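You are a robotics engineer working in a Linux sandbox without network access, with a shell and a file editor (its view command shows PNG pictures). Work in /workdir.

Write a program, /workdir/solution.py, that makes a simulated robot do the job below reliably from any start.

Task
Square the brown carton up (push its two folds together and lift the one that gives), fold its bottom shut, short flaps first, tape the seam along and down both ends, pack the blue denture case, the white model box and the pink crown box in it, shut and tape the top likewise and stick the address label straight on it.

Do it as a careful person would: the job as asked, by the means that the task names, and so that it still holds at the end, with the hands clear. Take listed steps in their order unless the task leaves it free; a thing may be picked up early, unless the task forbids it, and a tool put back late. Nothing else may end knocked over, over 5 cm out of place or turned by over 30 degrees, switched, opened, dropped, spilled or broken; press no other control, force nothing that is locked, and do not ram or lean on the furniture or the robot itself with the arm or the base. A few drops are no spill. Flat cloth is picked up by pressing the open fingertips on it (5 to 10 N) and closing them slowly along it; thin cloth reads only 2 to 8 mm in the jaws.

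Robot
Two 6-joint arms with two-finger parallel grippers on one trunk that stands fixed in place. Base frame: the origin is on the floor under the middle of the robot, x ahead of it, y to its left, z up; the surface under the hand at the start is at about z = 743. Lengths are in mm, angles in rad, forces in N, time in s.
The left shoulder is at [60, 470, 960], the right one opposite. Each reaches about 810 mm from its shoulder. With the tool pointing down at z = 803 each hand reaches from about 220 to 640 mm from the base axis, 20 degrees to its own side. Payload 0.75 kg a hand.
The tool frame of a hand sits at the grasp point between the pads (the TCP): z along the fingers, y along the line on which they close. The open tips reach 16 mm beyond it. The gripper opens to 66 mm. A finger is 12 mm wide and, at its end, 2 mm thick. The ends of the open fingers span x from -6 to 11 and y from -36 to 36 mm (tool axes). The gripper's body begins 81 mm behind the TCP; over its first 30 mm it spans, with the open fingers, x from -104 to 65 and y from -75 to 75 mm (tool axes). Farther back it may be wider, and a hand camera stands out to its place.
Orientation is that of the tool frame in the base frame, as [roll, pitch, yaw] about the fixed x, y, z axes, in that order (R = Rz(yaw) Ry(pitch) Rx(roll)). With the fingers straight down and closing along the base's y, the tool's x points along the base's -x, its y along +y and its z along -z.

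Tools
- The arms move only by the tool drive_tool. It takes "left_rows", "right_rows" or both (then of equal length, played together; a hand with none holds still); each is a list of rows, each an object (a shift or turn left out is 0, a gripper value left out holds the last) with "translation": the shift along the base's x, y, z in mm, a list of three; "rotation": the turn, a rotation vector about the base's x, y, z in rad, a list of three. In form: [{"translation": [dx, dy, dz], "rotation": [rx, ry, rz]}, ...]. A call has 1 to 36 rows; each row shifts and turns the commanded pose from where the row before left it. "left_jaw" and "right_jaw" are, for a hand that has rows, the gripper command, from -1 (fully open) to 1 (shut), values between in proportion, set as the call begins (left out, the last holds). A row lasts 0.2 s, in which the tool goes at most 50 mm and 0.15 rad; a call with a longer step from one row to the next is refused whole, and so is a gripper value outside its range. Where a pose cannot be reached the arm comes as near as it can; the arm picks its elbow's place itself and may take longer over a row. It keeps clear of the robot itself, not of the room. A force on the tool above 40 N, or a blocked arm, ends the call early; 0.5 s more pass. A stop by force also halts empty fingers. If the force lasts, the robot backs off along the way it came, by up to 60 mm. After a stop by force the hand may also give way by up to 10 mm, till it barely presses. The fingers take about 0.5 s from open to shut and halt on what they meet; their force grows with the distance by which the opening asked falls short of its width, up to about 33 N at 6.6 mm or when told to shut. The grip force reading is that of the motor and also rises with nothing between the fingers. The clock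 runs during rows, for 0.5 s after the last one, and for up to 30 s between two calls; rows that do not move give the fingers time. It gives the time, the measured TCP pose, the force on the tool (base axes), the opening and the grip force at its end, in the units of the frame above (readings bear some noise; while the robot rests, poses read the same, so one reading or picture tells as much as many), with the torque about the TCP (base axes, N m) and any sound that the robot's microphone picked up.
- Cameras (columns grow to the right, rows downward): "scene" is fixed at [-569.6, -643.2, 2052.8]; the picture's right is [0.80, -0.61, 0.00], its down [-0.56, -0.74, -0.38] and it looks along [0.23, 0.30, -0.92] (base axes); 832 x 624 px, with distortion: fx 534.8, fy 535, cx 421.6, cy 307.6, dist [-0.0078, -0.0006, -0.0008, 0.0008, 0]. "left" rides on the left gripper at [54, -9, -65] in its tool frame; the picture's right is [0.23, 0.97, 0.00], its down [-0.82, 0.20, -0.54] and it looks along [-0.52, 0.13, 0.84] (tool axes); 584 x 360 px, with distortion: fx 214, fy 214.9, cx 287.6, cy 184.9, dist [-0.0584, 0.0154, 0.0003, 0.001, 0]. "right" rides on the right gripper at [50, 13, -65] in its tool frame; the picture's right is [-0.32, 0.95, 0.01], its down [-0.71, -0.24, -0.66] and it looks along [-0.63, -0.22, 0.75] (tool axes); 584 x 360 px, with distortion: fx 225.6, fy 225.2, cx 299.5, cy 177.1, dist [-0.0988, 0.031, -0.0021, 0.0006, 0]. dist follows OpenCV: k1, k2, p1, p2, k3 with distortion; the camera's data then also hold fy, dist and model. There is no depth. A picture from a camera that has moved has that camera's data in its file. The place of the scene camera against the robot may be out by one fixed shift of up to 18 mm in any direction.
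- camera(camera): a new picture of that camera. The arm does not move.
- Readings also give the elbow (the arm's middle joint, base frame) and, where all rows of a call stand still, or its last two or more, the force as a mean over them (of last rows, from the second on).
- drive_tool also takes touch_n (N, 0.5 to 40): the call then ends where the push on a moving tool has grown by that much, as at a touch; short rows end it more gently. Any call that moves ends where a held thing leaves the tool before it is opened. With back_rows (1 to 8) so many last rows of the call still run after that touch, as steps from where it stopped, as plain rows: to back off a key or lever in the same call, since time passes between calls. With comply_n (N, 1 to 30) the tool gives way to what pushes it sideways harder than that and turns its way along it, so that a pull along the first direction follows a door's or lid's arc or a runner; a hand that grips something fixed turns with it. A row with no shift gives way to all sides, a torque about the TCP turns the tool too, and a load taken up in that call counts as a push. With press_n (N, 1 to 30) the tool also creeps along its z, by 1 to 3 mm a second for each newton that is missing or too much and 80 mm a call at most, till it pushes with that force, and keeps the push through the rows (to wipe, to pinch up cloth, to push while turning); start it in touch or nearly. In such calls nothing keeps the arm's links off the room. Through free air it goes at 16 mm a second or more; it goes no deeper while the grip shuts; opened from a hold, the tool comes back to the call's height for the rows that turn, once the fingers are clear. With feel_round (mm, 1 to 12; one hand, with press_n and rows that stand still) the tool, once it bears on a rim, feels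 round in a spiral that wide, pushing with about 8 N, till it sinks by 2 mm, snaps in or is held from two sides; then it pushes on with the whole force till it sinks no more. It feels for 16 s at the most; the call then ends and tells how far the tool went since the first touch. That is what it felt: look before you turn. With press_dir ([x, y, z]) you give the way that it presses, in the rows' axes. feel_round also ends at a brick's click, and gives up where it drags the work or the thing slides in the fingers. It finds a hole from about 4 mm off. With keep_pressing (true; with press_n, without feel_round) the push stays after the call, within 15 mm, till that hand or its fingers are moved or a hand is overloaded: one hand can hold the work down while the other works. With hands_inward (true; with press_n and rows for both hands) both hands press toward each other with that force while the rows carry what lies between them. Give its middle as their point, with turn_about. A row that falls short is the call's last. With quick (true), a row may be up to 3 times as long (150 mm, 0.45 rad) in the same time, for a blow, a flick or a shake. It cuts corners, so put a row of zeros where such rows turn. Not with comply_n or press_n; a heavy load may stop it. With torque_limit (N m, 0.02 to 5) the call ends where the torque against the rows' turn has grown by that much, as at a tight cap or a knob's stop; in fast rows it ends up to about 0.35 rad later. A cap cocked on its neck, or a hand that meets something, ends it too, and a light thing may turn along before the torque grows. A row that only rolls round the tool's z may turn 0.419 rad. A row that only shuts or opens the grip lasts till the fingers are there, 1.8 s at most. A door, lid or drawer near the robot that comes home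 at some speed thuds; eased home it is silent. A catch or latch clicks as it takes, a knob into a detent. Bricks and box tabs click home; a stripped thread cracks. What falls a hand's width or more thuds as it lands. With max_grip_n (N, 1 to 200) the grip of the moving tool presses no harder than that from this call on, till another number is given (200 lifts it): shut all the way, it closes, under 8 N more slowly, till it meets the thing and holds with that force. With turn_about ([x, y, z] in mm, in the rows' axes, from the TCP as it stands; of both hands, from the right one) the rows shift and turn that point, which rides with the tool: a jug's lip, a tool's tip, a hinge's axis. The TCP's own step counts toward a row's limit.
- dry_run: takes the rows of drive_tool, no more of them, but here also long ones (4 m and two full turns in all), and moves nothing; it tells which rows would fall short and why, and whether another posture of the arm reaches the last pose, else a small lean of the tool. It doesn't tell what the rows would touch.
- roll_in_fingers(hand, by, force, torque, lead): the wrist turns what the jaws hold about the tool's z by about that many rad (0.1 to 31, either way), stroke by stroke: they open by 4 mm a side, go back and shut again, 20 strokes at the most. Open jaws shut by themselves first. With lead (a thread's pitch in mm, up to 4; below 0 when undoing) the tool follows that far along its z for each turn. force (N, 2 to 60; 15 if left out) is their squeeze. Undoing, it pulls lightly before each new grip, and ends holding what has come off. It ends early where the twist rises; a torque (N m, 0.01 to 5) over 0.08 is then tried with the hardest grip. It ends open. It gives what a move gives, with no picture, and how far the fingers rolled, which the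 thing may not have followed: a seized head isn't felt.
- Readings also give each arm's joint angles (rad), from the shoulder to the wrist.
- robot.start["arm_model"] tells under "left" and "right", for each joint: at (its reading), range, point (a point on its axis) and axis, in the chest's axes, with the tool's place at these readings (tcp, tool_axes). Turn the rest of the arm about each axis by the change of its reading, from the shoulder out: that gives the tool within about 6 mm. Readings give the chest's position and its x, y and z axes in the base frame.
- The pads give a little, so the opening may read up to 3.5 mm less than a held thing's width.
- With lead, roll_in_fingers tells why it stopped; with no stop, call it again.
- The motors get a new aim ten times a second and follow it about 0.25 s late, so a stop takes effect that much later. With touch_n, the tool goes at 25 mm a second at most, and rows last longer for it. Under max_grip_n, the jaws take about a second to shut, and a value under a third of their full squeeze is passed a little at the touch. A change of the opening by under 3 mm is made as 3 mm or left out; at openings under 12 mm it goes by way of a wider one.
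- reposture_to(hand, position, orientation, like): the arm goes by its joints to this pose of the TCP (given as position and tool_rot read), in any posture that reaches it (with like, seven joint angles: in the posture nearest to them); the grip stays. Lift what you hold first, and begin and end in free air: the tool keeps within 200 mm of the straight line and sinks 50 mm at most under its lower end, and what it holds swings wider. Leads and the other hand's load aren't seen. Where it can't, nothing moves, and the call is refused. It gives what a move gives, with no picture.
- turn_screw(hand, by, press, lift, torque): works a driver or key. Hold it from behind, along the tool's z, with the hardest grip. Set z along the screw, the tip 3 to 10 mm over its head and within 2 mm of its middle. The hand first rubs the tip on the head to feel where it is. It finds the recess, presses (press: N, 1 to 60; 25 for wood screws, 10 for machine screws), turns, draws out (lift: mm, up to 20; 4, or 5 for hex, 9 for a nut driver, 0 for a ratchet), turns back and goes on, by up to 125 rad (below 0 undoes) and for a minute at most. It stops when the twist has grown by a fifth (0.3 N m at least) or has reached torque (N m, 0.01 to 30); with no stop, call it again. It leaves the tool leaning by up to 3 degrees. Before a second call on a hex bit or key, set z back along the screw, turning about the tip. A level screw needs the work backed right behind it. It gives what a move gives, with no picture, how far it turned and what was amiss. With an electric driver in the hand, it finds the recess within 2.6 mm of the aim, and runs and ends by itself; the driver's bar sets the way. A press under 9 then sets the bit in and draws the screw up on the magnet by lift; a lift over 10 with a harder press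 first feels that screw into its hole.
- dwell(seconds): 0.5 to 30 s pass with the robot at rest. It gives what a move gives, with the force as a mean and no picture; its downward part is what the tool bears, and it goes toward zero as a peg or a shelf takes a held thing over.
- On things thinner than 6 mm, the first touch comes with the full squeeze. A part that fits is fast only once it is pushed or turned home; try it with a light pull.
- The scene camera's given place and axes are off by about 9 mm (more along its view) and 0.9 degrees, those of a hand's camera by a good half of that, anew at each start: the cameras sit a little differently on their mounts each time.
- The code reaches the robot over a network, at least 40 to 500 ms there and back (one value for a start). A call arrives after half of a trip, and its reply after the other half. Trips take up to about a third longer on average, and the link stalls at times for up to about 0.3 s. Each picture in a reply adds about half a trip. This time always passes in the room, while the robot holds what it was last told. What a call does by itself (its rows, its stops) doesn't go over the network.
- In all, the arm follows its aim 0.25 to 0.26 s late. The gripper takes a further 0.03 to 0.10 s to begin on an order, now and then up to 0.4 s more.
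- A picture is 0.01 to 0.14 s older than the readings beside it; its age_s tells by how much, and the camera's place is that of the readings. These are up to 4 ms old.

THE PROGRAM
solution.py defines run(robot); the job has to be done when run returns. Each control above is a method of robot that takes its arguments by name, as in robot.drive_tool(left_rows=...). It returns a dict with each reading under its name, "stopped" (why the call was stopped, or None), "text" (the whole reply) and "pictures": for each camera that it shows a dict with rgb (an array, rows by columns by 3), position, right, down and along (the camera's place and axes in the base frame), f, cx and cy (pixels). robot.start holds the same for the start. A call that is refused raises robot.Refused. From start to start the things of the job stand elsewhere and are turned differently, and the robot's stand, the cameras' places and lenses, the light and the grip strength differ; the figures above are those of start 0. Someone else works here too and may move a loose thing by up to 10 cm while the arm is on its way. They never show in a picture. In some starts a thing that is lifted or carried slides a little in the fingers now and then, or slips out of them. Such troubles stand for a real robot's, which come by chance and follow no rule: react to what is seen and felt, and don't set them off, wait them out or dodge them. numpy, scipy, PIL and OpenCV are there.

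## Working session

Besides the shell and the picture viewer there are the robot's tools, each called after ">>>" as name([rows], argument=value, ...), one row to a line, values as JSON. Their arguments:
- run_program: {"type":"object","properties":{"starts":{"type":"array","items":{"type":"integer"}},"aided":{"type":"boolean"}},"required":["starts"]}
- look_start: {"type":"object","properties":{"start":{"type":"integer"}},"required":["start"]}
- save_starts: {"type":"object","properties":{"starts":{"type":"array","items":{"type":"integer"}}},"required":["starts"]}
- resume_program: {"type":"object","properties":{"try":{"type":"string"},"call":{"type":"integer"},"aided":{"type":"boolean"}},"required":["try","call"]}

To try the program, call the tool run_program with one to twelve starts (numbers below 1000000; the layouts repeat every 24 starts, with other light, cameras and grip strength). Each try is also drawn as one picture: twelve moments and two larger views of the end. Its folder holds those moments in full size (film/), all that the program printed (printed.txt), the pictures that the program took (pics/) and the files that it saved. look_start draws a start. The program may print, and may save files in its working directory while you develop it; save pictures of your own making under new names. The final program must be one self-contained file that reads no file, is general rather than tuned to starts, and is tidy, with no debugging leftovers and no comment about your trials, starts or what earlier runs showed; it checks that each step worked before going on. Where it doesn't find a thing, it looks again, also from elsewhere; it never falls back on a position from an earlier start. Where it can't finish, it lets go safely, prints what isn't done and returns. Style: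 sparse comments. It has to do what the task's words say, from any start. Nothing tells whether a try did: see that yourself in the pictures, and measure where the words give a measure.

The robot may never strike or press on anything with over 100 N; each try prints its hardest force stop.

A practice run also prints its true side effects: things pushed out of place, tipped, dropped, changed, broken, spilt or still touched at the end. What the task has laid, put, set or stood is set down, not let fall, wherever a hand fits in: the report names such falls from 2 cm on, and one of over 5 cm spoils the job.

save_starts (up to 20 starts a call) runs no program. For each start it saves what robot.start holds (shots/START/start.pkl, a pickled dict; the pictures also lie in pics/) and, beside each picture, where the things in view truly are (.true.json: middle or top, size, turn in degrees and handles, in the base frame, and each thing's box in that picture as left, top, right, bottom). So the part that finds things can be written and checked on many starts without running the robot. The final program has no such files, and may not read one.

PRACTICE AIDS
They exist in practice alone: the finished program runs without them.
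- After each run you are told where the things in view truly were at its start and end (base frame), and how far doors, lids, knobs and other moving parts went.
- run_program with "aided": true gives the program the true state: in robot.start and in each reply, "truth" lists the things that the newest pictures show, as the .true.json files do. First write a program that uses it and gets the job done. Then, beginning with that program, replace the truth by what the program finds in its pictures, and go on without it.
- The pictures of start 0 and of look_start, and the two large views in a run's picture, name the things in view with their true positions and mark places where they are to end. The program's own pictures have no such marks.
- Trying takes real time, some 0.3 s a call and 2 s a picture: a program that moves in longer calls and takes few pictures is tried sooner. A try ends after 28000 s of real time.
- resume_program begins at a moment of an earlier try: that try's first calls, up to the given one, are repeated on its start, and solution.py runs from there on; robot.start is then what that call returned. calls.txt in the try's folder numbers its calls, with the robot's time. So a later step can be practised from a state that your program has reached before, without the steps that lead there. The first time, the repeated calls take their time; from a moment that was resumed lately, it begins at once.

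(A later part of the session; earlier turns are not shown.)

>>> run_program(starts=[294,295,296,297,298,299,300,301,302,303,304,305])

```text
start 294: the program ran to its end; ended at 2114 s after 968 calls; force stops 0; side effects: none; picture: runs/114_start294/film.png
truly, at the start (base frame, mm): brown carton middle [317.0, -238.0, 742.0], turned -106.0 degrees; blue denture case middle [317.0, -43.0, 761.0], turned 133.0 degrees; brown carton inside top [279.0, -227.0, 814.0], turned -106.0 degrees; white model box middle [461.0, -47.0, 762.0], turned -129.0 degrees; pink crown box middle [449.0, 48.0, 752.0], turned -76.0 degrees; address label middle [586.0, -42.0, 816.0], turned -101.0 degrees; brown carton back wall middle [278.0, -372.0, 751.0], turned to 178.0 degrees (shut 90.0, open 0.0); brown carton back top flap middle [356.0, -395.0, 751.0], turned to 0.0 degrees (shut 90.0, open 0.0); brown carton back bottom flap middle [200.0, -350.0, 751.0], turned to 0.0 degrees (shut 90.0, open 0.0); brown carton left wall middle [325.0, -209.0, 748.0], turned to 2.0 degrees (shut 90.0, open 0.0); brown carton front top flap middle [395.0, -261.0, 742.0], turned to 0.0 degrees (shut 90.0, open 0.0); brown carton front bottom flap middle [239.0, -215.0, 742.0], turned to 0.0 degrees (shut 90.0, open 0.0); brown carton left top flap middle [399.0, -231.0, 748.0], turned to 0.0 degrees (shut 90.0, open 0.0); brown carton left bottom flap middle [251.0, -187.0, 748.0], turned to 0.0 degrees (shut 90.0, open 0.0); new pink lower denture middle [488.0, 190.0, 751.0], turned -147.0 degrees; brass thumb nut middle [558.0, 272.0, 862.0], turned -119.0 degrees
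truly, at the end (base frame, mm): brown carton middle [465.0, -160.0, 788.0], turned -89.0 degrees; address label middle [413.0, -162.0, 835.0], turned -178.0 degrees; blue felt cone middle [241.0, -609.0, 756.0], turned 81.0 degrees; red tape gun middle [429.0, -563.0, 769.0], turned 1.0 degrees; brown carton right top flap middle [394.0, -228.0, 830.0], turned to 90.0 degrees (shut 90.0, open 0.0); blue upper cast middle [533.0, 345.0, 839.0], turned -119.0 degrees; brown carton right wall middle [395.0, -264.0, 788.0], turned to 89.3 degrees (shut 90.0, open 0.0); black brush wheel middle [277.0, -658.0, 746.0], turned 104.0 degrees; pink upper denture middle [528.0, 348.0, 811.0], turned -119.0 degrees; articulator top plate middle [553.0, 334.0, 858.0], turned -119.0 degrees; cracked brown lower denture middle [528.0, 348.0, 792.0], turned -119.0 degrees; white felt cone middle [152.0, -667.0, 764.0], turned 54.0 degrees; brass thumb nut middle [558.0, 272.0, 862.0], turned -119.0 degrees; brown carton back top flap middle [357.0, -163.0, 833.0], turned to 90.3 degrees (shut 90.0, open 0.0); white felt wheel middle [445.0, -668.0, 746.0], turned 132.0 degrees; grey felt cone middle [185.0, -708.0, 760.0], turned 123.0 degrees
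truly, parts that move: brown carton back wall turns from 90 (shut) to 0 (open) degrees: 178 at the start, 45 to 178 on the way, 90.7 at the end; brown carton back top flap turns from 90 (shut) to 0 (open) degrees: 0 at the start, -1.1 to 90.3 on the way, 90.3 at the end; brown carton back bottom flap turns from 90 (shut) to 0 (open) degrees: 0 at the start, 0 to 90.3 on the way, 90 at the end; brown carton left wall turns from 90 (shut) to 0 (open) degrees: 2 at the start, 2 to 135 on the way, 89.3 at the end; brown carton front top flap turns from 90 (shut) to 0 (open) degrees: 0 at the start, -0.5 to 90.3 on the way, 90.3 at the end; brown carton front bottom flap turns from 90 (shut) to 0 (open) degrees: 0 at the start, 0 to 90.3 on the way, 90 at the end; brown carton left top flap turns from 90 (shut) to 0 (open) degrees: 0 at the start, 0 to 102.9 on the way, 90 at the end; brown carton left bottom flap turns from 90 (shut) to 0 (open) degrees: 0 at the start, 0 to 112.1 on the way, 89.7 at the end

start 295: the program ran to its end; ended at 2644 s after 1331 calls; force stops 0; side effects: none; picture: runs/114_start295/film.png
truly, at the start (base frame, mm): brown carton middle [402.0, -115.0, 735.0], turned -105.0 degrees; blue denture case middle [335.0, 83.0, 753.0], turned 64.0 degrees; brown carton inside top [364.0, -105.0, 806.0], turned -105.0 degrees; white model box middle [427.0, 72.0, 755.0], turned -81.0 degrees; pink crown box middle [499.0, 15.0, 745.0], turned 44.0 degrees; address label middle [605.0, 56.0, 808.0], turned -91.0 degrees; brown carton back wall middle [365.0, -250.0, 743.0], turned to 178.0 degrees (shut 90.0, open 0.0); brown carton back bottom flap middle [286.0, -229.0, 743.0], turned to 0.0 degrees (shut 90.0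, open 0.0); brown carton back top flap middle [443.0, -272.0, 743.0], turned to 0.0 degrees (shut 90.0, open 0.0); brown carton left wall middle [410.0, -86.0, 741.0], turned to 2.0 degrees (shut 90.0, open 0.0); brown carton front bottom flap middle [324.0, -94.0, 735.0], turned to 0.0 degrees (shut 90.0, open 0.0); brown carton left bottom flap middle [335.0, -66.0, 741.0], turned to 0.0 degrees (shut 90.0, open 0.0); brown carton front top flap middle [480.0, -137.0, 735.0], turned to 0.0 degrees (shut 90.0, open 0.0); brown carton left top flap middle [485.0, -107.0, 741.0], turned to 0.0 degrees (shut 90.0, open 0.0); red tape gun middle [354.0, -439.0, 762.0], turned -27.0 degrees; brass thumb nut middle [606.0, 359.0, 857.0], turned -157.0 degrees
truly, at the end (base frame, mm): brown carton middle [447.0, -125.0, 780.0], turned -88.0 degrees; address label middle [397.0, -129.0, 828.0], turned -177.0 degrees; red tape gun middle [355.0, -436.0, 762.0], turned -26.0 degrees; blue felt cone middle [219.0, -461.0, 749.0], turned 78.0 degrees; black brush wheel middle [292.0, -543.0, 739.0], turned 94.0 degrees; white felt cone middle [206.0, -588.0, 757.0], turned 57.0 degrees; yellow mop wheel middle [265.0, -627.0, 739.0], turned 76.0 degrees; grey felt cone middle [161.0, -619.0, 753.0], turned 84.0 degrees; brown carton right top flap middle [378.0, -195.0, 822.0], turned to 90.0 degrees (shut 90.0, open 0.0); brown carton right wall middle [379.0, -231.0, 780.0], turned to 89.4 degrees (shut 90.0, open 0.0); brass thumb nut middle [606.0, 359.0, 857.0], turned -157.0 degrees; white felt wheel middle [481.0, -603.0, 739.0], turned 80.0 degrees; blue upper cast middle [633.0, 433.0, 833.0], turned -157.0 degrees; articulator top plate middle [642.0, 412.0, 852.0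], turned -157.0 degrees; pink upper denture middle [631.0, 439.0, 805.0], turned -157.0 degrees; brown carton back top flap middle [339.0, -131.0, 826.0], turned to 90.3 degrees (shut 90.0, open 0.0)
truly, parts that move: brown carton back wall turns from 90 (shut) to 0 (open) degrees: 178 at the start, 45 to 178 on the way, 90.6 at the end; brown carton back bottom flap turns from 90 (shut) to 0 (open) degrees: 0 at the start, 0 to 90.4 on the way, 90 at the end; brown carton back top flap turns from 90 (shut) to 0 (open) degrees: 0 at the start, -1.7 to 90.3 on the way, 90.3 at the end; brown carton left wall turns from 90 (shut) to 0 (open) degrees: 2 at the start, 2 to 135 on the way, 89.4 at the end; brown carton front bottom flap turns from 90 (shut) to 0 (open) degrees: 0 at the start, -1 to 90.3 on the way, 90 at the end; brown carton left bottom flap turns from 90 (shut) to 0 (open) degrees: 0 at the start, 0 to 112.8 on the way, 89.7 at the end; brown carton front top flap turns from 90 (shut) to 0 (open) degrees: 0 at the start, -1.4 to 90.4 on the way, 90.3 at the end; brown carton left top flap turns from 90 (shut) to 0 (open) degrees: 0 at the start, 0 to 103.4 on the way, 90 at the end
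Setback: the tape gun is not where it was.

start 296: the program ran to its end; ended at 1814 s after 970 calls; force stops 0; side effects: wj wheel white was pushed out of place; picture: runs/114_start296/film.png
truly, at the start (base frame, mm): brown carton middle [405.0, -23.0, 736.0], turned -99.0 degrees; blue denture case middle [485.0, 178.0, 755.0], turned 63.0 degrees; brown carton inside top [366.0, -17.0, 808.0], turned -99.0 degrees; white model box middle [387.0, 190.0, 758.0], turned 83.0 degrees; pink crown box middle [571.0, -89.0, 747.0], turned -140.0 degrees; address label middle [641.0, 130.0, 810.0], turned -93.0 degrees; brown carton back bottom flap middle [303.0, -149.0, 745.0], turned to 0.0 degrees (shut 90.0, open 0.0); brown carton back wall middle [383.0, -162.0, 745.0], turned to 178.0 degrees (shut 90.0, open 0.0); brown carton front bottom flap middle [324.0, -11.0, 736.0], turned to 0.0 degrees (shut 90.0, open 0.0); brown carton left bottom flap middle [333.0, 18.0, 743.0], turned to 0.0 degrees (shut 90.0, open 0.0); brown carton left wall middle [409.0, 6.0, 743.0], turned to 2.0 degrees (shut 90.0, open 0.0); brown carton back top flap middle [464.0, -174.0, 745.0], turned to 0.0 degrees (shut 90.0, open 0.0); brown carton front top flap middle [485.0, -36.0, 736.0], turned to 0.0 degrees (shut 90.0, open 0.0); brown carton left top flap middle [486.0, -6.0, 743.0], turned to 0.0 degrees (shut 90.0, open 0.0); red tape gun middle [410.0, -346.0, 763.0], turned 19.0 degrees; new pink lower denture middle [558.0, 367.0, 744.0], turned -153.0 degrees
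truly, at the end (base frame, mm): brown carton middle [462.0, -104.0, 782.0], turned -91.0 degrees; address label middle [413.0, -105.0, 829.0], turned 180.0 degrees; white felt cone middle [254.0, -483.0, 759.0], turned 63.0 degrees; black brush wheel middle [344.0, -467.0, 740.0], turned 117.0 degrees; blue felt cone middle [231.0, -425.0, 751.0], turned 40.0 degrees; yellow mop wheel middle [323.0, -553.0, 740.0], turned 64.0 degrees; grey felt cone middle [208.0, -591.0, 755.0], turned 43.0 degrees; red tape gun middle [410.0, -346.0, 763.0], turned 20.0 degrees; orange towel middle [335.0, -698.0, 756.0], its own corners [[295.0, -611.0, 787.0], [213.0, -717.0, 763.0], [436.0, -812.0, 769.0], [496.0, -674.0, 774.0]], 38% lying open; steel tray middle [339.0, -700.0, 745.0], turned -100.0 degrees; brown carton right top flap middle [389.0, -170.0, 824.0], turned to 90.0 degrees (shut 90.0, open 0.0); brown carton right wall middle [389.0, -206.0, 782.0], turned to 89.4 degrees (shut 90.0, open 0.0); blue upper cast middle [628.0, 503.0, 826.0], turned -60.0 degrees; pink upper denture middle [624.0, 499.0, 801.0], turned -60.0 degrees; brass thumb nut middle [650.0, 571.0, 848.0], turned -60.0 degrees; new pink lower denture middle [558.0, 367.0, 744.0], turned -153.0 degrees
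truly, parts that move: brown carton back bottom flap turns from 90 (shut) to 0 (open) degrees: 0 at the start, -0.5 to 90.3 on the way, 90 at the end; brown carton back wall turns from 90 (shut) to 0 (open) degrees: 178 at the start, 45 to 178 on the way, 90.6 at the end; brown carton front bottom flap turns from 90 (shut) to 0 (open) degrees: 0 at the start, 0 to 90.3 on the way, 90 at the end; brown carton left bottom flap turns from 90 (shut) to 0 (open) degrees: 0 at the start, 0 to 110.9 on the way, 89.7 at the end; brown carton left wall turns from 90 (shut) to 0 (open) degrees: 2 at the start, 2 to 135 on the way, 89.4 at the end; brown carton back top flap turns from 90 (shut) to 0 (open) degrees: 0 at the start, -0.9 to 90.3 on the way, 90.3 at the end; brown carton front top flap turns from 90 (shut) to 0 (open) degrees: 0 at the start, -0.9 to 90.3 on the way, 90.3 at the end; brown carton left top flap turns from 90 (shut) to 0 (open) degrees: 0 at the start, 0 to 101.3 on the way, 90 at the end
Setback: a thing has slipped out of the right hand.

start 297: the program ran to its end; ended at 2108 s after 1002 calls; force stops 0; side effects: none; picture: runs/114_start297/film.png
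truly, at the start (base frame, mm): brown carton middle [402.0, -114.0, 751.0], turned -24.0 degrees; blue denture case middle [553.0, 39.0, 770.0], turned -166.0 degrees; brown carton inside top [386.0, -150.0, 823.0], turned -24.0 degrees; white model box middle [387.0, 162.0, 773.0], turned 4.0 degrees; pink crown box middle [563.0, 177.0, 762.0], turned 41.0 degrees; address label middle [669.0, 135.0, 825.0], turned -97.0 degrees; brown carton left bottom flap middle [343.0, -173.0, 758.0], turned to 0.0 degrees (shut 90.0, open 0.0); brown carton front bottom flap middle [369.0, -189.0, 751.0], turned to 0.0 degrees (shut 90.0, open 0.0); brown carton left wall middle [374.0, -102.0, 758.0], turned to 2.0 degrees (shut 90.0, open 0.0); brown carton back bottom flap middle [496.0, -246.0, 760.0], turned to 0.0 degrees (shut 90.0, open 0.0); brown carton left top flap middle [406.0, -31.0, 758.0], turned to 0.0 degrees (shut 90.0, open 0.0); brown carton back wall middle [529.0, -171.0, 760.0], turned to 178.0 degrees (shut 90.0, open 0.0); brown carton front top flap middle [435.0, -40.0, 751.0], turned to 0.0 degrees (shut 90.0, open 0.0); brown carton back top flap middle [563.0, -97.0, 760.0], turned to 0.0 degrees (shut 90.0, open 0.0); new pink lower denture middle [565.0, 329.0, 759.0], turned -122.0 degrees; red tape gun middle [497.0, -382.0, 779.0], turned 25.0 degrees
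truly, at the end (base frame, mm): brown carton middle [432.0, -181.0, 797.0], turned -87.0 degrees; address label middle [380.0, -186.0, 845.0], turned -178.0 degrees; blue felt cone middle [304.0, -529.0, 767.0], turned 99.0 degrees; white felt cone middle [230.0, -523.0, 775.0], turned 98.0 degrees; grey felt cone middle [254.0, -582.0, 771.0], turned 80.0 degrees; black brush wheel middle [367.0, -532.0, 756.0], turned 89.0 degrees; yellow mop wheel middle [322.0, -584.0, 756.0], turned 80.0 degrees; brown carton right top flap middle [363.0, -251.0, 839.0], turned to 90.0 degrees (shut 90.0, open 0.0); brown carton right wall middle [364.0, -286.0, 797.0], turned to 89.4 degrees (shut 90.0, open 0.0); brass thumb nut middle [599.0, 418.0, 863.0], turned -157.0 degrees; brown carton back top flap middle [324.0, -187.0, 843.0], turned to 90.3 degrees (shut 90.0, open 0.0); red tape gun middle [496.0, -386.0, 779.0], turned 25.0 degrees; brown carton front top flap middle [396.0, -182.0, 843.0], turned to 90.3 degrees (shut 90.0, open 0.0); orange towel middle [352.0, -730.0, 771.0], its own corners [[264.0, -680.0, 787.0], [229.0, -752.0, 798.0], [459.0, -829.0, 811.0], [497.0, -649.0, 791.0]], 38% lying open; white felt wheel middle [531.0, -516.0, 756.0], turned 93.0 degrees; brown carton back wall middle [288.0, -189.0, 797.0], turned to 90.6 degrees (shut 90.0, open 0.0)
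truly, parts that move: brown carton left bottom flap turns from 90 (shut) to 0 (open) degrees: 0 at the start, 0 to 101.3 on the way, 89.7 at the end; brown carton front bottom flap turns from 90 (shut) to 0 (open) degrees: 0 at the start, -0.2 to 90.3 on the way, 90 at the end; brown carton left wall turns from 90 (shut) to 0 (open) degrees: 2 at the start, 2 to 135 on the way, 89.4 at the end; brown carton back bottom flap turns from 90 (shut) to 0 (open) degrees: 0 at the start, 0 to 90.3 on the way, 90 at the end; brown carton left top flap turns from 90 (shut) to 0 (open) degrees: 0 at the start, 0 to 104.3 on the way, 90 at the end; brown carton back wall turns from 90 (shut) to 0 (open) degrees: 178 at the start, 45 to 178 on the way, 90.6 at the end; brown carton front top flap turns from 90 (shut) to 0 (open) degrees: 0 at the start, -0.7 to 90.4 on the way, 90.3 at the end; brown carton back top flap turns from 90 (shut) to 0 (open) degrees: 0 at the start, -0.4 to 90.3 on the way, 90.3 at the end
Setback: the white model box is not where it was.

start 298: the program ran to its end; ended at 2366 s after 1167 calls; force stops 0; side effects: none; picture: runs/114_start298/film.png
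truly, at the start (base frame, mm): brown carton middle [435.0, 3.0, 732.0], turned -58.0 degrees; blue denture case middle [470.0, 315.0, 748.0], turned 81.0 degrees; brown carton inside top [401.0, -18.0, 804.0], turned -58.0 degrees; white model box middle [346.0, 183.0, 752.0], turned 146.0 degrees; pink crown box middle [483.0, 221.0, 742.0], turned 80.0 degrees; address label middle [595.0, 197.0, 805.0], turned -59.0 degrees; brown carton left bottom flap middle [353.0, -12.0, 738.0], turned to 0.0 degrees (shut 90.0, open 0.0); brown carton front bottom flap middle [366.0, -40.0, 732.0], turned to 0.0 degrees (shut 90.0, open 0.0); brown carton left wall middle [419.0, 29.0, 738.0], turned to 2.0 degrees (shut 90.0, open 0.0); brown carton back bottom flap middle [439.0, -158.0, 741.0], turned to 0.0 degrees (shut 90.0, open 0.0); brown carton back wall middle [508.0, -115.0, 741.0], turned to 178.0 degrees (shut 90.0, open 0.0); brown carton right bottom flap middle [459.0, -182.0, 734.0], turned to -0.0 degrees (shut 90.0, open 0.0); brown carton left top flap middle [484.0, 70.0, 738.0], turned to 0.0 degrees (shut 90.0, open 0.0); brown carton front top flap middle [504.0, 46.0, 732.0], turned to 0.0 degrees (shut 90.0, open 0.0); brown carton back top flap middle [578.0, -72.0, 741.0], turned to 0.0 degrees (shut 90.0, open 0.0); new pink lower denture middle [409.0, 446.0, 740.0], turned -110.0 degrees
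truly, at the end (base frame, mm): brown carton middle [467.0, -109.0, 778.0], turned -90.0 degrees; address label middle [414.0, -113.0, 825.0], turned 179.0 degrees; blue upper cast middle [409.0, 597.0, 828.0], turned -63.0 degrees; brass thumb nut middle [484.0, 576.0, 852.0], turned -63.0 degrees; articulator top plate middle [429.0, 607.0, 848.0], turned -63.0 degrees; pink upper denture middle [404.0, 594.0, 801.0], turned -63.0 degrees; brass thumb nut middle [436.0, 669.0, 852.0], turned -63.0 degrees; cracked brown lower denture middle [404.0, 594.0, 782.0], turned -63.0 degrees; blue felt cone middle [385.0, -443.0, 747.0], turned 122.0 degrees; grey felt cone middle [393.0, -523.0, 751.0], turned 108.0 degrees; white felt cone middle [418.0, -478.0, 755.0], turned 99.0 degrees; new pink lower denture middle [409.0, 446.0, 740.0], turned -110.0 degrees; articulator frame middle [420.0, 602.0, 793.0], turned -63.0 degrees; yellow mop wheel middle [463.0, -510.0, 736.0], turned 100.0 degrees; black brush wheel middle [501.0, -417.0, 736.0], turned 69.0 degrees; brown carton right top flap middle [394.0, -176.0, 819.0], turned to 89.9 degrees (shut 90.0, open 0.0)
truly, parts that move: brown carton left bottom flap turns from 90 (shut) to 0 (open) degrees: 0 at the start, 0 to 109.4 on the way, 89.7 at the end; brown carton front bottom flap turns from 90 (shut) to 0 (open) degrees: 0 at the start, 0 to 90.3 on the way, 90 at the end; brown carton left wall turns from 90 (shut) to 0 (open) degrees: 2 at the start, 2 to 135 on the way, 89.2 at the end; brown carton back bottom flap turns from 90 (shut) to 0 (open) degrees: 0 at the start, 0 to 90.4 on the way, 90 at the end; brown carton back wall turns from 90 (shut) to 0 (open) degrees: 178 at the start, 45 to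 178 on the way, 90.8 at the end; brown carton right bottom flap turns from 90 (shut) to 0 (open) degrees: -0 at the start, -0 to 108.5 on the way, 89.7 at the end; brown carton left top flap turns from 90 (shut) to 0 (open) degrees: 0 at the start, 0 to 102.7 on the way, 89.9 at the end; brown carton front top flap turns from 90 (shut) to 0 (open) degrees: 0 at the start, -1.1 to 90.4 on the way, 90.2 at the end
Setback: the tape gun is not where it was.

start 299: the program ran to its end; ended at 1896 s after 917 calls; force stops 0; side effects: none; picture: runs/114_start299/film.png
truly, at the start (base frame, mm): brown carton middle [361.0, -178.0, 747.0], turned -36.0 degrees; blue denture case middle [324.0, 50.0, 764.0], turned -115.0 degrees; brown carton inside top [338.0, -210.0, 819.0], turned -36.0 degrees; white model box middle [457.0, -37.0, 766.0], turned -96.0 degrees; pink crown box middle [394.0, 22.0, 757.0], turned -102.0 degrees; address label middle [596.0, -44.0, 820.0], turned -100.0 degrees; brown carton back bottom flap middle [426.0, -326.0, 756.0], turned to 0.0 degrees (shut 90.0, open 0.0); brown carton right bottom flap middle [453.0, -341.0, 749.0], turned to -0.0 degrees (shut 90.0, open 0.0); brown carton back wall middle [474.0, -260.0, 756.0], turned to 178.0 degrees (shut 90.0, open 0.0); brown carton back top flap middle [522.0, -194.0, 756.0], turned to 0.0 degrees (shut 90.0, open 0.0); brown carton front bottom flap middle [313.0, -244.0, 747.0], turned to 0.0 degrees (shut 90.0, open 0.0); brown carton left bottom flap middle [291.0, -223.0, 753.0], turned to 0.0 degrees (shut 90.0, open 0.0); red tape gun middle [350.0, -521.0, 774.0], turned 1.0 degrees; brown carton left wall middle [337.0, -160.0, 753.0], turned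 to 2.0 degrees (shut 90.0, open 0.0); brown carton front top flap middle [409.0, -112.0, 747.0], turned to 0.0 degrees (shut 90.0, open 0.0); carton leaflet middle [736.0, -365.0, 878.0], turned -95.0 degrees
truly, at the end (base frame, mm): brown carton middle [452.0, -160.0, 792.0], turned -89.0 degrees; address label middle [401.0, -163.0, 840.0], turned -177.0 degrees; red tape gun middle [348.0, -523.0, 774.0], turned 0.0 degrees; brass thumb nut middle [549.0, 404.0, 860.0], turned -71.0 degrees; blue upper cast middle [514.0, 340.0, 838.0], turned -71.0 degrees; articulator top plate middle [534.0, 347.0, 856.0], turned -71.0 degrees; black brush wheel middle [257.0, -628.0, 751.0], turned 111.0 degrees; brown carton right top flap middle [381.0, -229.0, 834.0], turned to 89.9 degrees (shut 90.0, open 0.0); pink upper denture middle [509.0, 338.0, 812.0], turned -71.0 degrees; blue felt cone middle [194.0, -617.0, 761.0], turned 100.0 degrees; brown carton right wall middle [382.0, -264.0, 793.0], turned to 89.2 degrees (shut 90.0, open 0.0); cracked brown lower denture middle [509.0, 338.0, 794.0], turned -71.0 degrees; brass thumb nut middle [581.0, 310.0, 860.0], turned -71.0 degrees; brown carton back top flap middle [344.0, -164.0, 838.0], turned to 90.0 degrees (shut 90.0, open 0.0); articulator frame middle [525.0, 343.0, 805.0], turned -71.0 degrees; brown carton front top flap middle [416.0, -161.0, 838.0], turned to 90.2 degrees (shut 90.0, open 0.0)
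truly, parts that move: brown carton back bottom flap turns from 90 (shut) to 0 (open) degrees: 0 at the start, -0.7 to 90.3 on the way, 90 at the end; brown carton right bottom flap turns from 90 (shut) to 0 (open) degrees: -0 at the start, -0 to 103.1 on the way, 89.7 at the end; brown carton back wall turns from 90 (shut) to 0 (open) degrees: 178 at the start, 45 to 178 on the way, 90.8 at the end; brown carton back top flap turns from 90 (shut) to 0 (open) degrees: 0 at the start, -2 to 90.1 on the way, 90 at the end; brown carton front bottom flap turns from 90 (shut) to 0 (open) degrees: 0 at the start, 0 to 90.2 on the way, 90 at the end; brown carton left bottom flap turns from 90 (shut) to 0 (open) degrees: 0 at the start, 0 to 115.7 on the way, 89.7 at the end; brown carton left wall turns from 90 (shut) to 0 (open) degrees: 2 at the start, 2 to 135 on the way, 89.2 at the end; brown carton front top flap turns from 90 (shut) to 0 (open) degrees: 0 at the start, -0.9 to 90.3 on the way, 90.2 at the end

start 300: the program ran to its end; ended at 1732 s after 894 calls; force stops 0; side effects: none; picture: runs/114_start300/film.png
truly, at the start (base frame, mm): brown carton middle [368.0, -175.0, 743.0], turned -96.0 degrees; blue denture case middle [336.0, 65.0, 761.0], turned 77.0 degrees; brown carton inside top [329.0, -171.0, 815.0], turned -96.0 degrees; white model box middle [419.0, 30.0, 764.0], turned -26.0 degrees; pink crown box middle [536.0, -181.0, 754.0], turned -62.0 degrees; address label middle [528.0, -30.0, 817.0], turned -87.0 degrees; brown carton right top flap middle [426.0, -353.0, 746.0], turned to -0.0 degrees (shut 90.0, open 0.0); brown carton back top flap middle [434.0, -323.0, 752.0], turned to 0.0 degrees (shut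 90.0, open 0.0); brown carton right wall middle [349.0, -344.0, 746.0], turned to 2.0 degrees (shut 90.0, open 0.0); brown carton back wall middle [353.0, -314.0, 752.0], turned to 178.0 degrees (shut 90.0, open 0.0); brown carton left wall middle [371.0, -145.0, 749.0], turned to 2.0 degrees (shut 90.0, open 0.0); brown carton left bottom flap middle [294.0, -137.0, 749.0], turned to 0.0 degrees (shut 90.0, open 0.0); red tape gun middle [436.0, -565.0, 770.0], turned -19.0 degrees; label feeder middle [554.0, -28.0, 779.0], turned -87.0 degrees; brown carton right bottom flap middle [273.0, -336.0, 746.0], turned to -0.0 degrees (shut 90.0, open 0.0); brown carton back bottom flap middle [272.0, -305.0, 752.0], turned to 0.0 degrees (shut 90.0, open 0.0)
truly, at the end (base frame, mm): brown carton middle [449.0, -184.0, 789.0], turned -86.0 degrees; address label middle [402.0, -190.0, 836.0], turned -177.0 degrees; blue felt cone middle [239.0, -567.0, 758.0], turned 79.0 degrees; brown carton right top flap middle [382.0, -256.0, 831.0], turned to 90.0 degrees (shut 90.0, open 0.0); brown carton right wall middle [385.0, -292.0, 789.0], turned to 89.4 degrees (shut 90.0, open 0.0); black brush wheel middle [297.0, -627.0, 747.0], turned 78.0 degrees; red tape gun middle [441.0, -564.0, 770.0], turned -18.0 degrees; white felt cone middle [183.0, -618.0, 766.0], turned 72.0 degrees; brown carton back top flap middle [342.0, -193.0, 834.0], turned to 90.3 degrees (shut 90.0, open 0.0); yellow mop wheel middle [292.0, -703.0, 747.0], turned 107.0 degrees; brown carton front top flap middle [414.0, -187.0, 834.0], turned to 90.3 degrees (shut 90.0, open 0.0); grey felt cone middle [198.0, -710.0, 762.0], turned 78.0 degrees; brown carton back wall middle [306.0, -196.0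, 789.0], turned to 90.6 degrees (shut 90.0, open 0.0); brown carton left top flap middle [373.0, -124.0, 831.0], turned to 90.0 degrees (shut 90.0, open 0.0); articulator frame middle [598.0, 358.0, 802.0], turned -150.0 degrees
truly, parts that move: brown carton right top flap turns from 90 (shut) to 0 (open) degrees: -0 at the start, -0 to 102.7 on the way, 90 at the end; brown carton back top flap turns from 90 (shut) to 0 (open) degrees: 0 at the start, -1 to 90.3 on the way, 90.3 at the end; brown carton right wall turns from 90 (shut) to 0 (open) degrees: 2 at the start, 2 to 135 on the way, 89.4 at the end; brown carton back wall turns from 90 (shut) to 0 (open) degrees: 178 at the start, 45 to 178 on the way, 90.6 at the end; brown carton left wall turns from 90 (shut) to 0 (open) degrees: 2 at the start, 2 to 135 on the way, 89.4 at the end; brown carton left bottom flap turns from 90 (shut) to 0 (open) degrees: 0 at the start, 0 to 116.7 on the way, 89.7 at the end; brown carton right bottom flap turns from 90 (shut) to 0 (open) degrees: -0 at the start, -0 to 92.2 on the way, 89.7 at the end; brown carton back bottom flap turns from 90 (shut) to 0 (open) degrees: 0 at the start, 0 to 90.3 on the way, 90 at the end

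start 301: the program ran to its end; ended at 1166 s after 669 calls; force stops 0; side effects: none; picture: runs/114_start301/film.png
truly, at the start (base frame, mm): brown carton middle [396.0, -99.0, 744.0], turned -95.0 degrees; blue denture case middle [324.0, 156.0, 762.0], turned -49.0 degrees; brown carton inside top [356.0, -96.0, 816.0], turned -95.0 degrees; white model box middle [588.0, -5.0, 764.0], turned 161.0 degrees; pink crown box middle [394.0, 100.0, 754.0], turned 79.0 degrees; address label middle [599.0, 110.0, 818.0], turned -95.0 degrees; new pink lower denture middle [464.0, 309.0, 753.0], turned -82.0 degrees; brown carton left wall middle [398.0, -69.0, 751.0], turned to 2.0 degrees (shut 90.0, open 0.0); brown carton left bottom flap middle [321.0, -63.0, 751.0], turned to 0.0 degrees (shut 90.0, open 0.0); label feeder middle [625.0, 108.0, 780.0], turned -95.0 degrees; brown carton left top flap middle [476.0, -75.0, 751.0], turned to 0.0 degrees (shut 90.0, open 0.0); brown carton front bottom flap middle [315.0, -93.0, 744.0], turned to 0.0 degrees (shut 90.0, open 0.0); brown carton back bottom flap middle [303.0, -232.0, 753.0], turned to 0.0 degrees (shut 90.0, open 0.0); brown carton front top flap middle [477.0, -106.0, 744.0], turned to 0.0 degrees (shut 90.0, open 0.0); brown carton back wall middle [385.0, -239.0, 753.0], turned to 178.0 degrees (shut 90.0, open 0.0); brass thumb nut middle [568.0, 425.0, 863.0], turned -88.0 degrees
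truly, at the end (base frame, mm): brown carton middle [301.0, -131.0, 859.0], turned -86.0 degrees; blue denture case middle [324.0, 156.0, 762.0], turned -49.0 degrees; brown carton inside top [373.0, -126.0, 899.0], turned -86.0 degrees; white model box middle [588.0, -5.0, 764.0], turned 161.0 degrees; pink crown box middle [394.0, 100.0, 754.0], turned 79.0 degrees; address label middle [599.0, 110.0, 818.0], turned -95.0 degrees; blue felt cone middle [257.0, -499.0, 758.0], turned 60.0 degrees; red tape gun middle [400.0, -445.0, 771.0], turned -20.0 degrees; black brush wheel middle [328.0, -527.0, 748.0], turned 72.0 degrees; blue upper cast middle [510.0, 475.0, 840.0], turned -89.0 degrees; white felt cone middle [292.0, -601.0, 766.0], turned 142.0 degrees; pink upper denture middle [504.0, 475.0, 813.0], turned -88.0 degrees; brown carton right wall middle [380.0, -228.0, 859.0], turned to 89.8 degrees (shut 90.0, open 0.0); articulator top plate middle [533.0, 476.0, 858.0], turned -88.0 degrees; brown carton right bottom flap middle [377.0, -192.0, 901.0], turned to 90.0 degrees (shut 90.0, open 0.0); grey felt cone middle [245.0, -613.0, 762.0], turned 97.0 degrees
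truly, parts that move: brown carton left wall turns from 90 (shut) to 0 (open) degrees: 2 at the start, 2 to 135 on the way, 89.8 at the end; brown carton left bottom flap turns from 90 (shut) to 0 (open) degrees: 0 at the start, 0 to 104.2 on the way, 90 at the end; brown carton left top flap turns from 90 (shut) to 0 (open) degrees: 0 at the start, 0 to 0 on the way, 0 at the end; brown carton front bottom flap turns from 90 (shut) to 0 (open) degrees: 0 at the start, 0 to 90.3 on the way, 90.3 at the end; brown carton back bottom flap turns from 90 (shut) to 0 (open) degrees: 0 at the start, -0.1 to 90.4 on the way, 90.3 at the end; brown carton front top flap turns from 90 (shut) to 0 (open) degrees: 0 at the start, -0.9 to 2.9 on the way, 0.5 at the end; brown carton back wall turns from 90 (shut) to 0 (open) degrees: 178 at the start, 45 to 178 on the way, 90.2 at the end; brown carton back top flap turns from 90 (shut) to 0 (open) degrees: 0 at the start, -1.3 to 2.9 on the way, 1.2 at the end
Setback: the fingers have missed the tape gun.
Setback: the fingers have missed the tape gun.
Setback: the fingers have missed the tape gun.
Setback: the fingers have missed the tape gun.
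Setback: the fingers have missed the tape gun.
Setback: the fingers have missed the tape gun.
Stopped: the tape does not cover the seam. Not done: tape the bottom, pack the three things, fold the top shut, tape the top, stick the label on.

start 302: the program ran to its end; ended at 1953 s after 1044 calls; force stops 0; side effects: none; picture: runs/114_start302/film.png
truly, at the start (base frame, mm): brown carton middle [375.0, -84.0, 739.0], turned -71.0 degrees; blue denture case middle [284.0, 166.0, 756.0], turned -71.0 degrees; brown carton inside top [337.0, -97.0, 811.0], turned -71.0 degrees; white model box middle [403.0, 158.0, 760.0], turned 54.0 degrees; pink crown box middle [381.0, 52.0, 750.0], turned -152.0 degrees; address label middle [513.0, 159.0, 813.0], turned -86.0 degrees; label feeder middle [539.0, 161.0, 775.0], turned -86.0 degrees; brown carton left top flap middle [438.0, -30.0, 745.0], turned to 0.0 degrees (shut 90.0, open 0.0); brown carton left wall middle [365.0, -55.0, 745.0], turned to 2.0 degrees (shut 90.0, open 0.0); brown carton left bottom flap middle [292.0, -81.0, 745.0], turned to 0.0 degrees (shut 90.0, open 0.0); brown carton front top flap middle [451.0, -57.0, 739.0], turned to 0.0 degrees (shut 90.0, open 0.0); brown carton front bottom flap middle [298.0, -111.0, 739.0], turned to 0.0 degrees (shut 90.0, open 0.0); new pink lower denture middle [398.0, 378.0, 747.0], turned -82.0 degrees; brown carton back bottom flap middle [344.0, -243.0, 748.0], turned to 0.0 degrees (shut 90.0, open 0.0); brown carton back wall middle [421.0, -216.0, 748.0], turned to 178.0 degrees (shut 90.0, open 0.0); brown carton right bottom flap middle [358.0, -270.0, 742.0], turned to -0.0 degrees (shut 90.0, open 0.0)
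truly, at the end (base frame, mm): brown carton middle [446.0, -109.0, 785.0], turned -91.0 degrees; address label middle [396.0, -111.0, 832.0], turned 179.0 degrees; brass thumb nut middle [429.0, 584.0, 851.0], turned -59.0 degrees; cracked brown lower denture middle [403.0, 511.0, 786.0], turned -59.0 degrees; blue felt cone middle [374.0, -504.0, 754.0], turned 127.0 degrees; white felt cone middle [406.0, -551.0, 762.0], turned 82.0 degrees; articulator frame middle [418.0, 520.0, 796.0], turned -59.0 degrees; new pink lower denture middle [398.0, 378.0, 747.0], turned -82.0 degrees; black brush wheel middle [446.0, -496.0, 743.0], turned 104.0 degrees; grey felt cone middle [393.0, -643.0, 758.0], turned 55.0 degrees; red tape gun middle [483.0, -379.0, 766.0], turned 4.0 degrees; yellow mop wheel middle [469.0, -600.0, 743.0], turned 88.0 degrees; brown carton right top flap middle [373.0, -175.0, 827.0], turned to 90.0 degrees (shut 90.0, open 0.0); brown carton right wall middle [373.0, -210.0, 785.0], turned to 89.6 degrees (shut 90.0, open 0.0); brown carton back top flap middle [338.0, -109.0, 830.0], turned to 90.3 degrees (shut 90.0, open 0.0); brown carton front top flap middle [411.0, -109.0, 830.0], turned to 90.3 degrees (shut 90.0, open 0.0)
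truly, parts that move: brown carton left top flap turns from 90 (shut) to 0 (open) degrees: 0 at the start, 0 to 104.7 on the way, 90 at the end; brown carton left wall turns from 90 (shut) to 0 (open) degrees: 2 at the start, 2 to 135 on the way, 89.6 at the end; brown carton left bottom flap turns from 90 (shut) to 0 (open) degrees: 0 at the start, 0 to 101.6 on the way, 89.7 at the end; brown carton front top flap turns from 90 (shut) to 0 (open) degrees: 0 at the start, -2.4 to 90.4 on the way, 90.3 at the end; brown carton front bottom flap turns from 90 (shut) to 0 (open) degrees: 0 at the start, -0.4 to 90.3 on the way, 90 at the end; brown carton back bottom flap turns from 90 (shut) to 0 (open) degrees: 0 at the start, -0.6 to 90.3 on the way, 90 at the end; brown carton back wall turns from 90 (shut) to 0 (open) degrees: 178 at the start, 45 to 178 on the way, 90.4 at the end; brown carton right bottom flap turns from 90 (shut) to 0 (open) degrees: -0 at the start, -0 to 108.6 on the way, 89.7 at the end

start 303: the program ran to its end; ended at 2044 s after 1100 calls; force stops 0; side effects: none; picture: runs/114_start303/film.png
truly, at the start (base frame, mm): brown carton middle [373.0, 12.0, 732.0], turned -69.0 degrees; blue denture case middle [344.0, 216.0, 749.0], turned -64.0 degrees; brown carton inside top [336.0, -3.0, 804.0], turned -69.0 degrees; white model box middle [245.0, 269.0, 753.0], turned 13.0 degrees; pink crown box middle [466.0, 278.0, 743.0], turned -89.0 degrees; address label middle [588.0, 300.0, 805.0], turned -80.0 degrees; brown carton left bottom flap middle [290.0, 12.0, 738.0], turned to 0.0 degrees (shut 90.0, open 0.0); brown carton front bottom flap middle [297.0, -18.0, 732.0], turned to 0.0 degrees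 (shut 90.0, open 0.0); brown carton left wall middle [362.0, 40.0, 738.0], turned to 2.0 degrees (shut 90.0, open 0.0); brown carton back bottom flap middle [347.0, -148.0, 741.0], turned to 0.0 degrees (shut 90.0, open 0.0); brown carton back wall middle [423.0, -119.0, 741.0], turned to 178.0 degrees (shut 90.0, open 0.0); brown carton left top flap middle [434.0, 68.0, 738.0], turned to 0.0 degrees (shut 90.0, open 0.0); brown carton front top flap middle [448.0, 41.0, 732.0], turned to 0.0 degrees (shut 90.0, open 0.0); brown carton right wall middle [434.0, -147.0, 734.0], turned to 2.0 degrees (shut 90.0, open 0.0); brown carton back top flap middle [499.0, -90.0, 741.0], turned to 0.0 degrees (shut 90.0, open 0.0); new pink lower denture middle [378.0, 449.0, 740.0], turned -129.0 degrees
truly, at the end (base frame, mm): brown carton middle [449.0, -92.0, 778.0], turned -88.0 degrees; address label middle [399.0, -96.0, 825.0], turned -178.0 degrees; brass thumb nut middle [425.0, 576.0, 843.0], turned -84.0 degrees; articulator top plate middle [388.0, 621.0, 839.0], turned -84.0 degrees; blue upper cast middle [367.0, 619.0, 821.0], turned -84.0 degrees; pink upper denture middle [362.0, 618.0, 796.0], turned -84.0 degrees; brass thumb nut middle [415.0, 673.0, 843.0], turned -84.0 degrees; white felt cone middle [371.0, -464.0, 755.0], turned 141.0 degrees; cracked brown lower denture middle [362.0, 618.0, 778.0], turned -84.0 degrees; new pink lower denture middle [378.0, 449.0, 740.0], turned -129.0 degrees; grey felt cone middle [404.0, -566.0, 751.0], turned 118.0 degrees; blue felt cone middle [429.0, -423.0, 747.0], turned 143.0 degrees; articulator frame middle [378.0, 620.0, 789.0], turned -84.0 degrees; black brush wheel middle [486.0, -414.0, 736.0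], turned 98.0 degrees; yellow mop wheel middle [524.0, -492.0, 736.0], turned 98.0 degrees; brown carton right top flap middle [379.0, -162.0, 819.0], turned to 90.0 degrees (shut 90.0, open 0.0)
truly, parts that move: brown carton left bottom flap turns from 90 (shut) to 0 (open) degrees: 0 at the start, 0 to 115.9 on the way, 89.7 at the end; brown carton front bottom flap turns from 90 (shut) to 0 (open) degrees: 0 at the start, -0.1 to 90.3 on the way, 90 at the end; brown carton left wall turns from 90 (shut) to 0 (open) degrees: 2 at the start, 2 to 135 on the way, 89.3 at the end; brown carton back bottom flap turns from 90 (shut) to 0 (open) degrees: 0 at the start, 0 to 90.3 on the way, 90 at the end; brown carton back wall turns from 90 (shut) to 0 (open) degrees: 178 at the start, 45 to 178 on the way, 90.7 at the end; brown carton left top flap turns from 90 (shut) to 0 (open) degrees: 0 at the start, 0 to 104.3 on the way, 90 at the end; brown carton front top flap turns from 90 (shut) to 0 (open) degrees: 0 at the start, -0.5 to 90.3 on the way, 90.3 at the end; brown carton right wall turns from 90 (shut) to 0 (open) degrees: 2 at the start, 2 to 135 on the way, 89.3 at the end
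Setback: a thing has slipped out of the left hand.
Setback: the white model box is not where it was.

start 304: the program ran to its end; ended at 2164 s after 992 calls; force stops 0; side effects: none; picture: runs/114_start304/film.png
truly, at the start (base frame, mm): brown carton middle [394.0, -145.0, 749.0], turned -85.0 degrees; blue denture case middle [353.0, 67.0, 766.0], turned -87.0 degrees; brown carton inside top [354.0, -149.0, 821.0], turned -85.0 degrees; white model box middle [448.0, 70.0, 770.0], turned -159.0 degrees; pink crown box middle [371.0, -17.0, 760.0], turned 180.0 degrees; address label middle [628.0, 91.0, 823.0], turned -108.0 degrees; brown carton back bottom flap middle [324.0, -291.0, 758.0], turned to 0.0 degrees (shut 90.0, open 0.0); brown carton back wall middle [405.0, -285.0, 758.0], turned to 178.0 degrees (shut 90.0, open 0.0); brown carton front bottom flap middle [313.0, -152.0, 749.0], turned to 0.0 degrees (shut 90.0, open 0.0); brown carton left bottom flap middle [314.0, -122.0, 756.0], turned to 0.0 degrees (shut 90.0, open 0.0); brown carton left wall middle [391.0, -115.0, 756.0], turned to 2.0 degrees (shut 90.0, open 0.0); brown carton back top flap middle [486.0, -278.0, 758.0], turned to 0.0 degrees (shut 90.0, open 0.0); brown carton front top flap middle [475.0, -138.0, 749.0], turned to 0.0 degrees (shut 90.0, open 0.0); new pink lower denture middle [457.0, 290.0, 757.0], turned -136.0 degrees; brown carton left top flap middle [468.0, -109.0, 756.0], turned to 0.0 degrees (shut 90.0, open 0.0); brass thumb nut middle [505.0, 396.0, 864.0], turned -81.0 degrees
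truly, at the end (base frame, mm): brown carton middle [448.0, -127.0, 795.0], turned -87.0 degrees; address label middle [395.0, -132.0, 843.0], turned -176.0 degrees; blue upper cast middle [443.0, 438.0, 841.0], turned -81.0 degrees; brass thumb nut middle [489.0, 495.0, 864.0], turned -81.0 degrees; articulator top plate middle [465.0, 440.0, 860.0], turned -81.0 degrees; pink upper denture middle [438.0, 436.0, 816.0], turned -81.0 degrees; brass thumb nut middle [505.0, 396.0, 864.0], turned -81.0 degrees; cracked brown lower denture middle [438.0, 436.0, 797.0], turned -81.0 degrees; blue felt cone middle [399.0, -548.0, 764.0], turned 46.0 degrees; articulator frame middle [455.0, 439.0, 808.0], turned -81.0 degrees; white felt cone middle [375.0, -647.0, 771.0], turned 83.0 degrees; black brush wheel middle [462.0, -575.0, 753.0], turned 72.0 degrees; red scrap tray middle [443.0, 613.0, 758.0], turned -125.0 degrees; red tape gun middle [508.0, -467.0, 777.0], turned -9.0 degrees; brown carton right top flap middle [379.0, -198.0, 837.0], turned to 90.0 degrees (shut 90.0, open 0.0); brown carton right wall middle [381.0, -233.0, 795.0], turned to 89.5 degrees (shut 90.0, open 0.0)
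truly, parts that move: brown carton back bottom flap turns from 90 (shut) to 0 (open) degrees: 0 at the start, -0.2 to 90.3 on the way, 90 at the end; brown carton back wall turns from 90 (shut) to 0 (open) degrees: 178 at the start, 45 to 178 on the way, 90.5 at the end; brown carton front bottom flap turns from 90 (shut) to 0 (open) degrees: 0 at the start, 0 to 90.3 on the way, 90 at the end; brown carton left bottom flap turns from 90 (shut) to 0 (open) degrees: 0 at the start, 0 to 113.2 on the way, 89.7 at the end; brown carton left wall turns from 90 (shut) to 0 (open) degrees: 2 at the start, 2 to 135 on the way, 89.5 at the end; brown carton back top flap turns from 90 (shut) to 0 (open) degrees: 0 at the start, -1 to 90.3 on the way, 90.3 at the end; brown carton front top flap turns from 90 (shut) to 0 (open) degrees: 0 at the start, -1.3 to 90.3 on the way, 90.3 at the end; brown carton left top flap turns from 90 (shut) to 0 (open) degrees: 0 at the start, 0 to 105.2 on the way, 90 at the end

start 305: the program ran to its end; ended at 2018 s after 1061 calls; force stops 0; side effects: none; picture: runs/114_start305/film.png
truly, at the start (base frame, mm): blue denture case middle [456.0, 142.0, 754.0], turned 13.0 degrees; brown carton inside top [417.0, -129.0, 807.0], turned -96.0 degrees; white model box middle [323.0, 106.0, 757.0], turned 2.0 degrees; pink crown box middle [459.0, 41.0, 746.0], turned -126.0 degrees; address label middle [571.0, 59.0, 809.0], turned -74.0 degrees; brown carton back bottom flap middle [360.0, -263.0, 744.0], turned to 0.0 degrees (shut 90.0, open 0.0); brown carton front bottom flap middle [375.0, -124.0, 736.0], turned to 0.0 degrees (shut 90.0, open 0.0); brown carton left bottom flap middle [382.0, -95.0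, 742.0], turned to 0.0 degrees (shut 90.0, open 0.0); brown carton back wall middle [441.0, -272.0, 744.0], turned to 178.0 degrees (shut 90.0, open 0.0); brown carton left wall middle [459.0, -103.0, 742.0], turned to 2.0 degrees (shut 90.0, open 0.0); brown carton back top flap middle [522.0, -281.0, 744.0], turned to 0.0 degrees (shut 90.0, open 0.0); brown carton front top flap middle [537.0, -141.0, 736.0], turned to 0.0 degrees (shut 90.0, open 0.0); brown carton left top flap middle [536.0, -111.0, 742.0], turned to 0.0 degrees (shut 90.0, open 0.0); red tape gun middle [481.0, -434.0, 763.0], turned -36.0 degrees; label feeder middle [596.0, 66.0, 771.0], turned -74.0 degrees; black brush wheel middle [388.0, -531.0, 740.0], turned 125.0 degrees
truly, at the end (base frame, mm): brown carton middle [456.0, -115.0, 781.0], turned -85.0 degrees; address label middle [409.0, -122.0, 829.0], turned -177.0 degrees; brass thumb nut middle [507.0, 527.0, 849.0], turned -46.0 degrees; blue upper cast middle [502.0, 454.0, 827.0], turned -46.0 degrees; blue felt cone middle [322.0, -563.0, 751.0], turned 78.0 degrees; articulator top plate middle [518.0, 469.0, 845.0], turned -46.0 degrees; white felt cone middle [280.0, -608.0, 758.0], turned 126.0 degrees; pink upper denture middle [498.0, 450.0, 801.0], turned -46.0 degrees; black brush wheel middle [388.0, -531.0, 740.0], turned 125.0 degrees; cracked brown lower denture middle [498.0, 450.0, 783.0], turned -46.0 degrees; brass thumb nut middle [576.0, 456.0, 849.0], turned -46.0 degrees; grey felt cone middle [291.0, -665.0, 754.0], turned 53.0 degrees; red tape gun middle [482.0, -433.0, 763.0], turned -36.0 degrees; articulator frame middle [510.0, 462.0, 794.0], turned -46.0 degrees; yellow mop wheel middle [403.0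, -657.0, 740.0], turned 85.0 degrees; brown carton right top flap middle [390.0, -188.0, 823.0], turned to 90.0 degrees (shut 90.0, open 0.0)
truly, parts that move: brown carton back bottom flap turns from 90 (shut) to 0 (open) degrees: 0 at the start, 0 to 90.3 on the way, 90 at the end; brown carton front bottom flap turns from 90 (shut) to 0 (open) degrees: 0 at the start, 0 to 90.3 on the way, 90 at the end; brown carton left bottom flap turns from 90 (shut) to 0 (open) degrees: 0 at the start, 0 to 112.3 on the way, 89.7 at the end; brown carton back wall turns from 90 (shut) to 0 (open) degrees: 178 at the start, 45 to 178 on the way, 90.9 at the end; brown carton left wall turns from 90 (shut) to 0 (open) degrees: 2 at the start, 2 to 135 on the way, 89.1 at the end; brown carton back top flap turns from 90 (shut) to 0 (open) degrees: 0 at the start, -1.8 to 90.3 on the way, 90.3 at the end; brown carton front top flap turns from 90 (shut) to 0 (open) degrees: 0 at the start, -0.2 to 90.3 on the way, 90.3 at the end; brown carton left top flap turns from 90 (shut) to 0 (open) degrees: 0 at the start, 0 to 100.8 on the way, 90 at the end
Setback: a thing has slipped out of the right hand.
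Setback: a thing has slipped out of the right hand.
```

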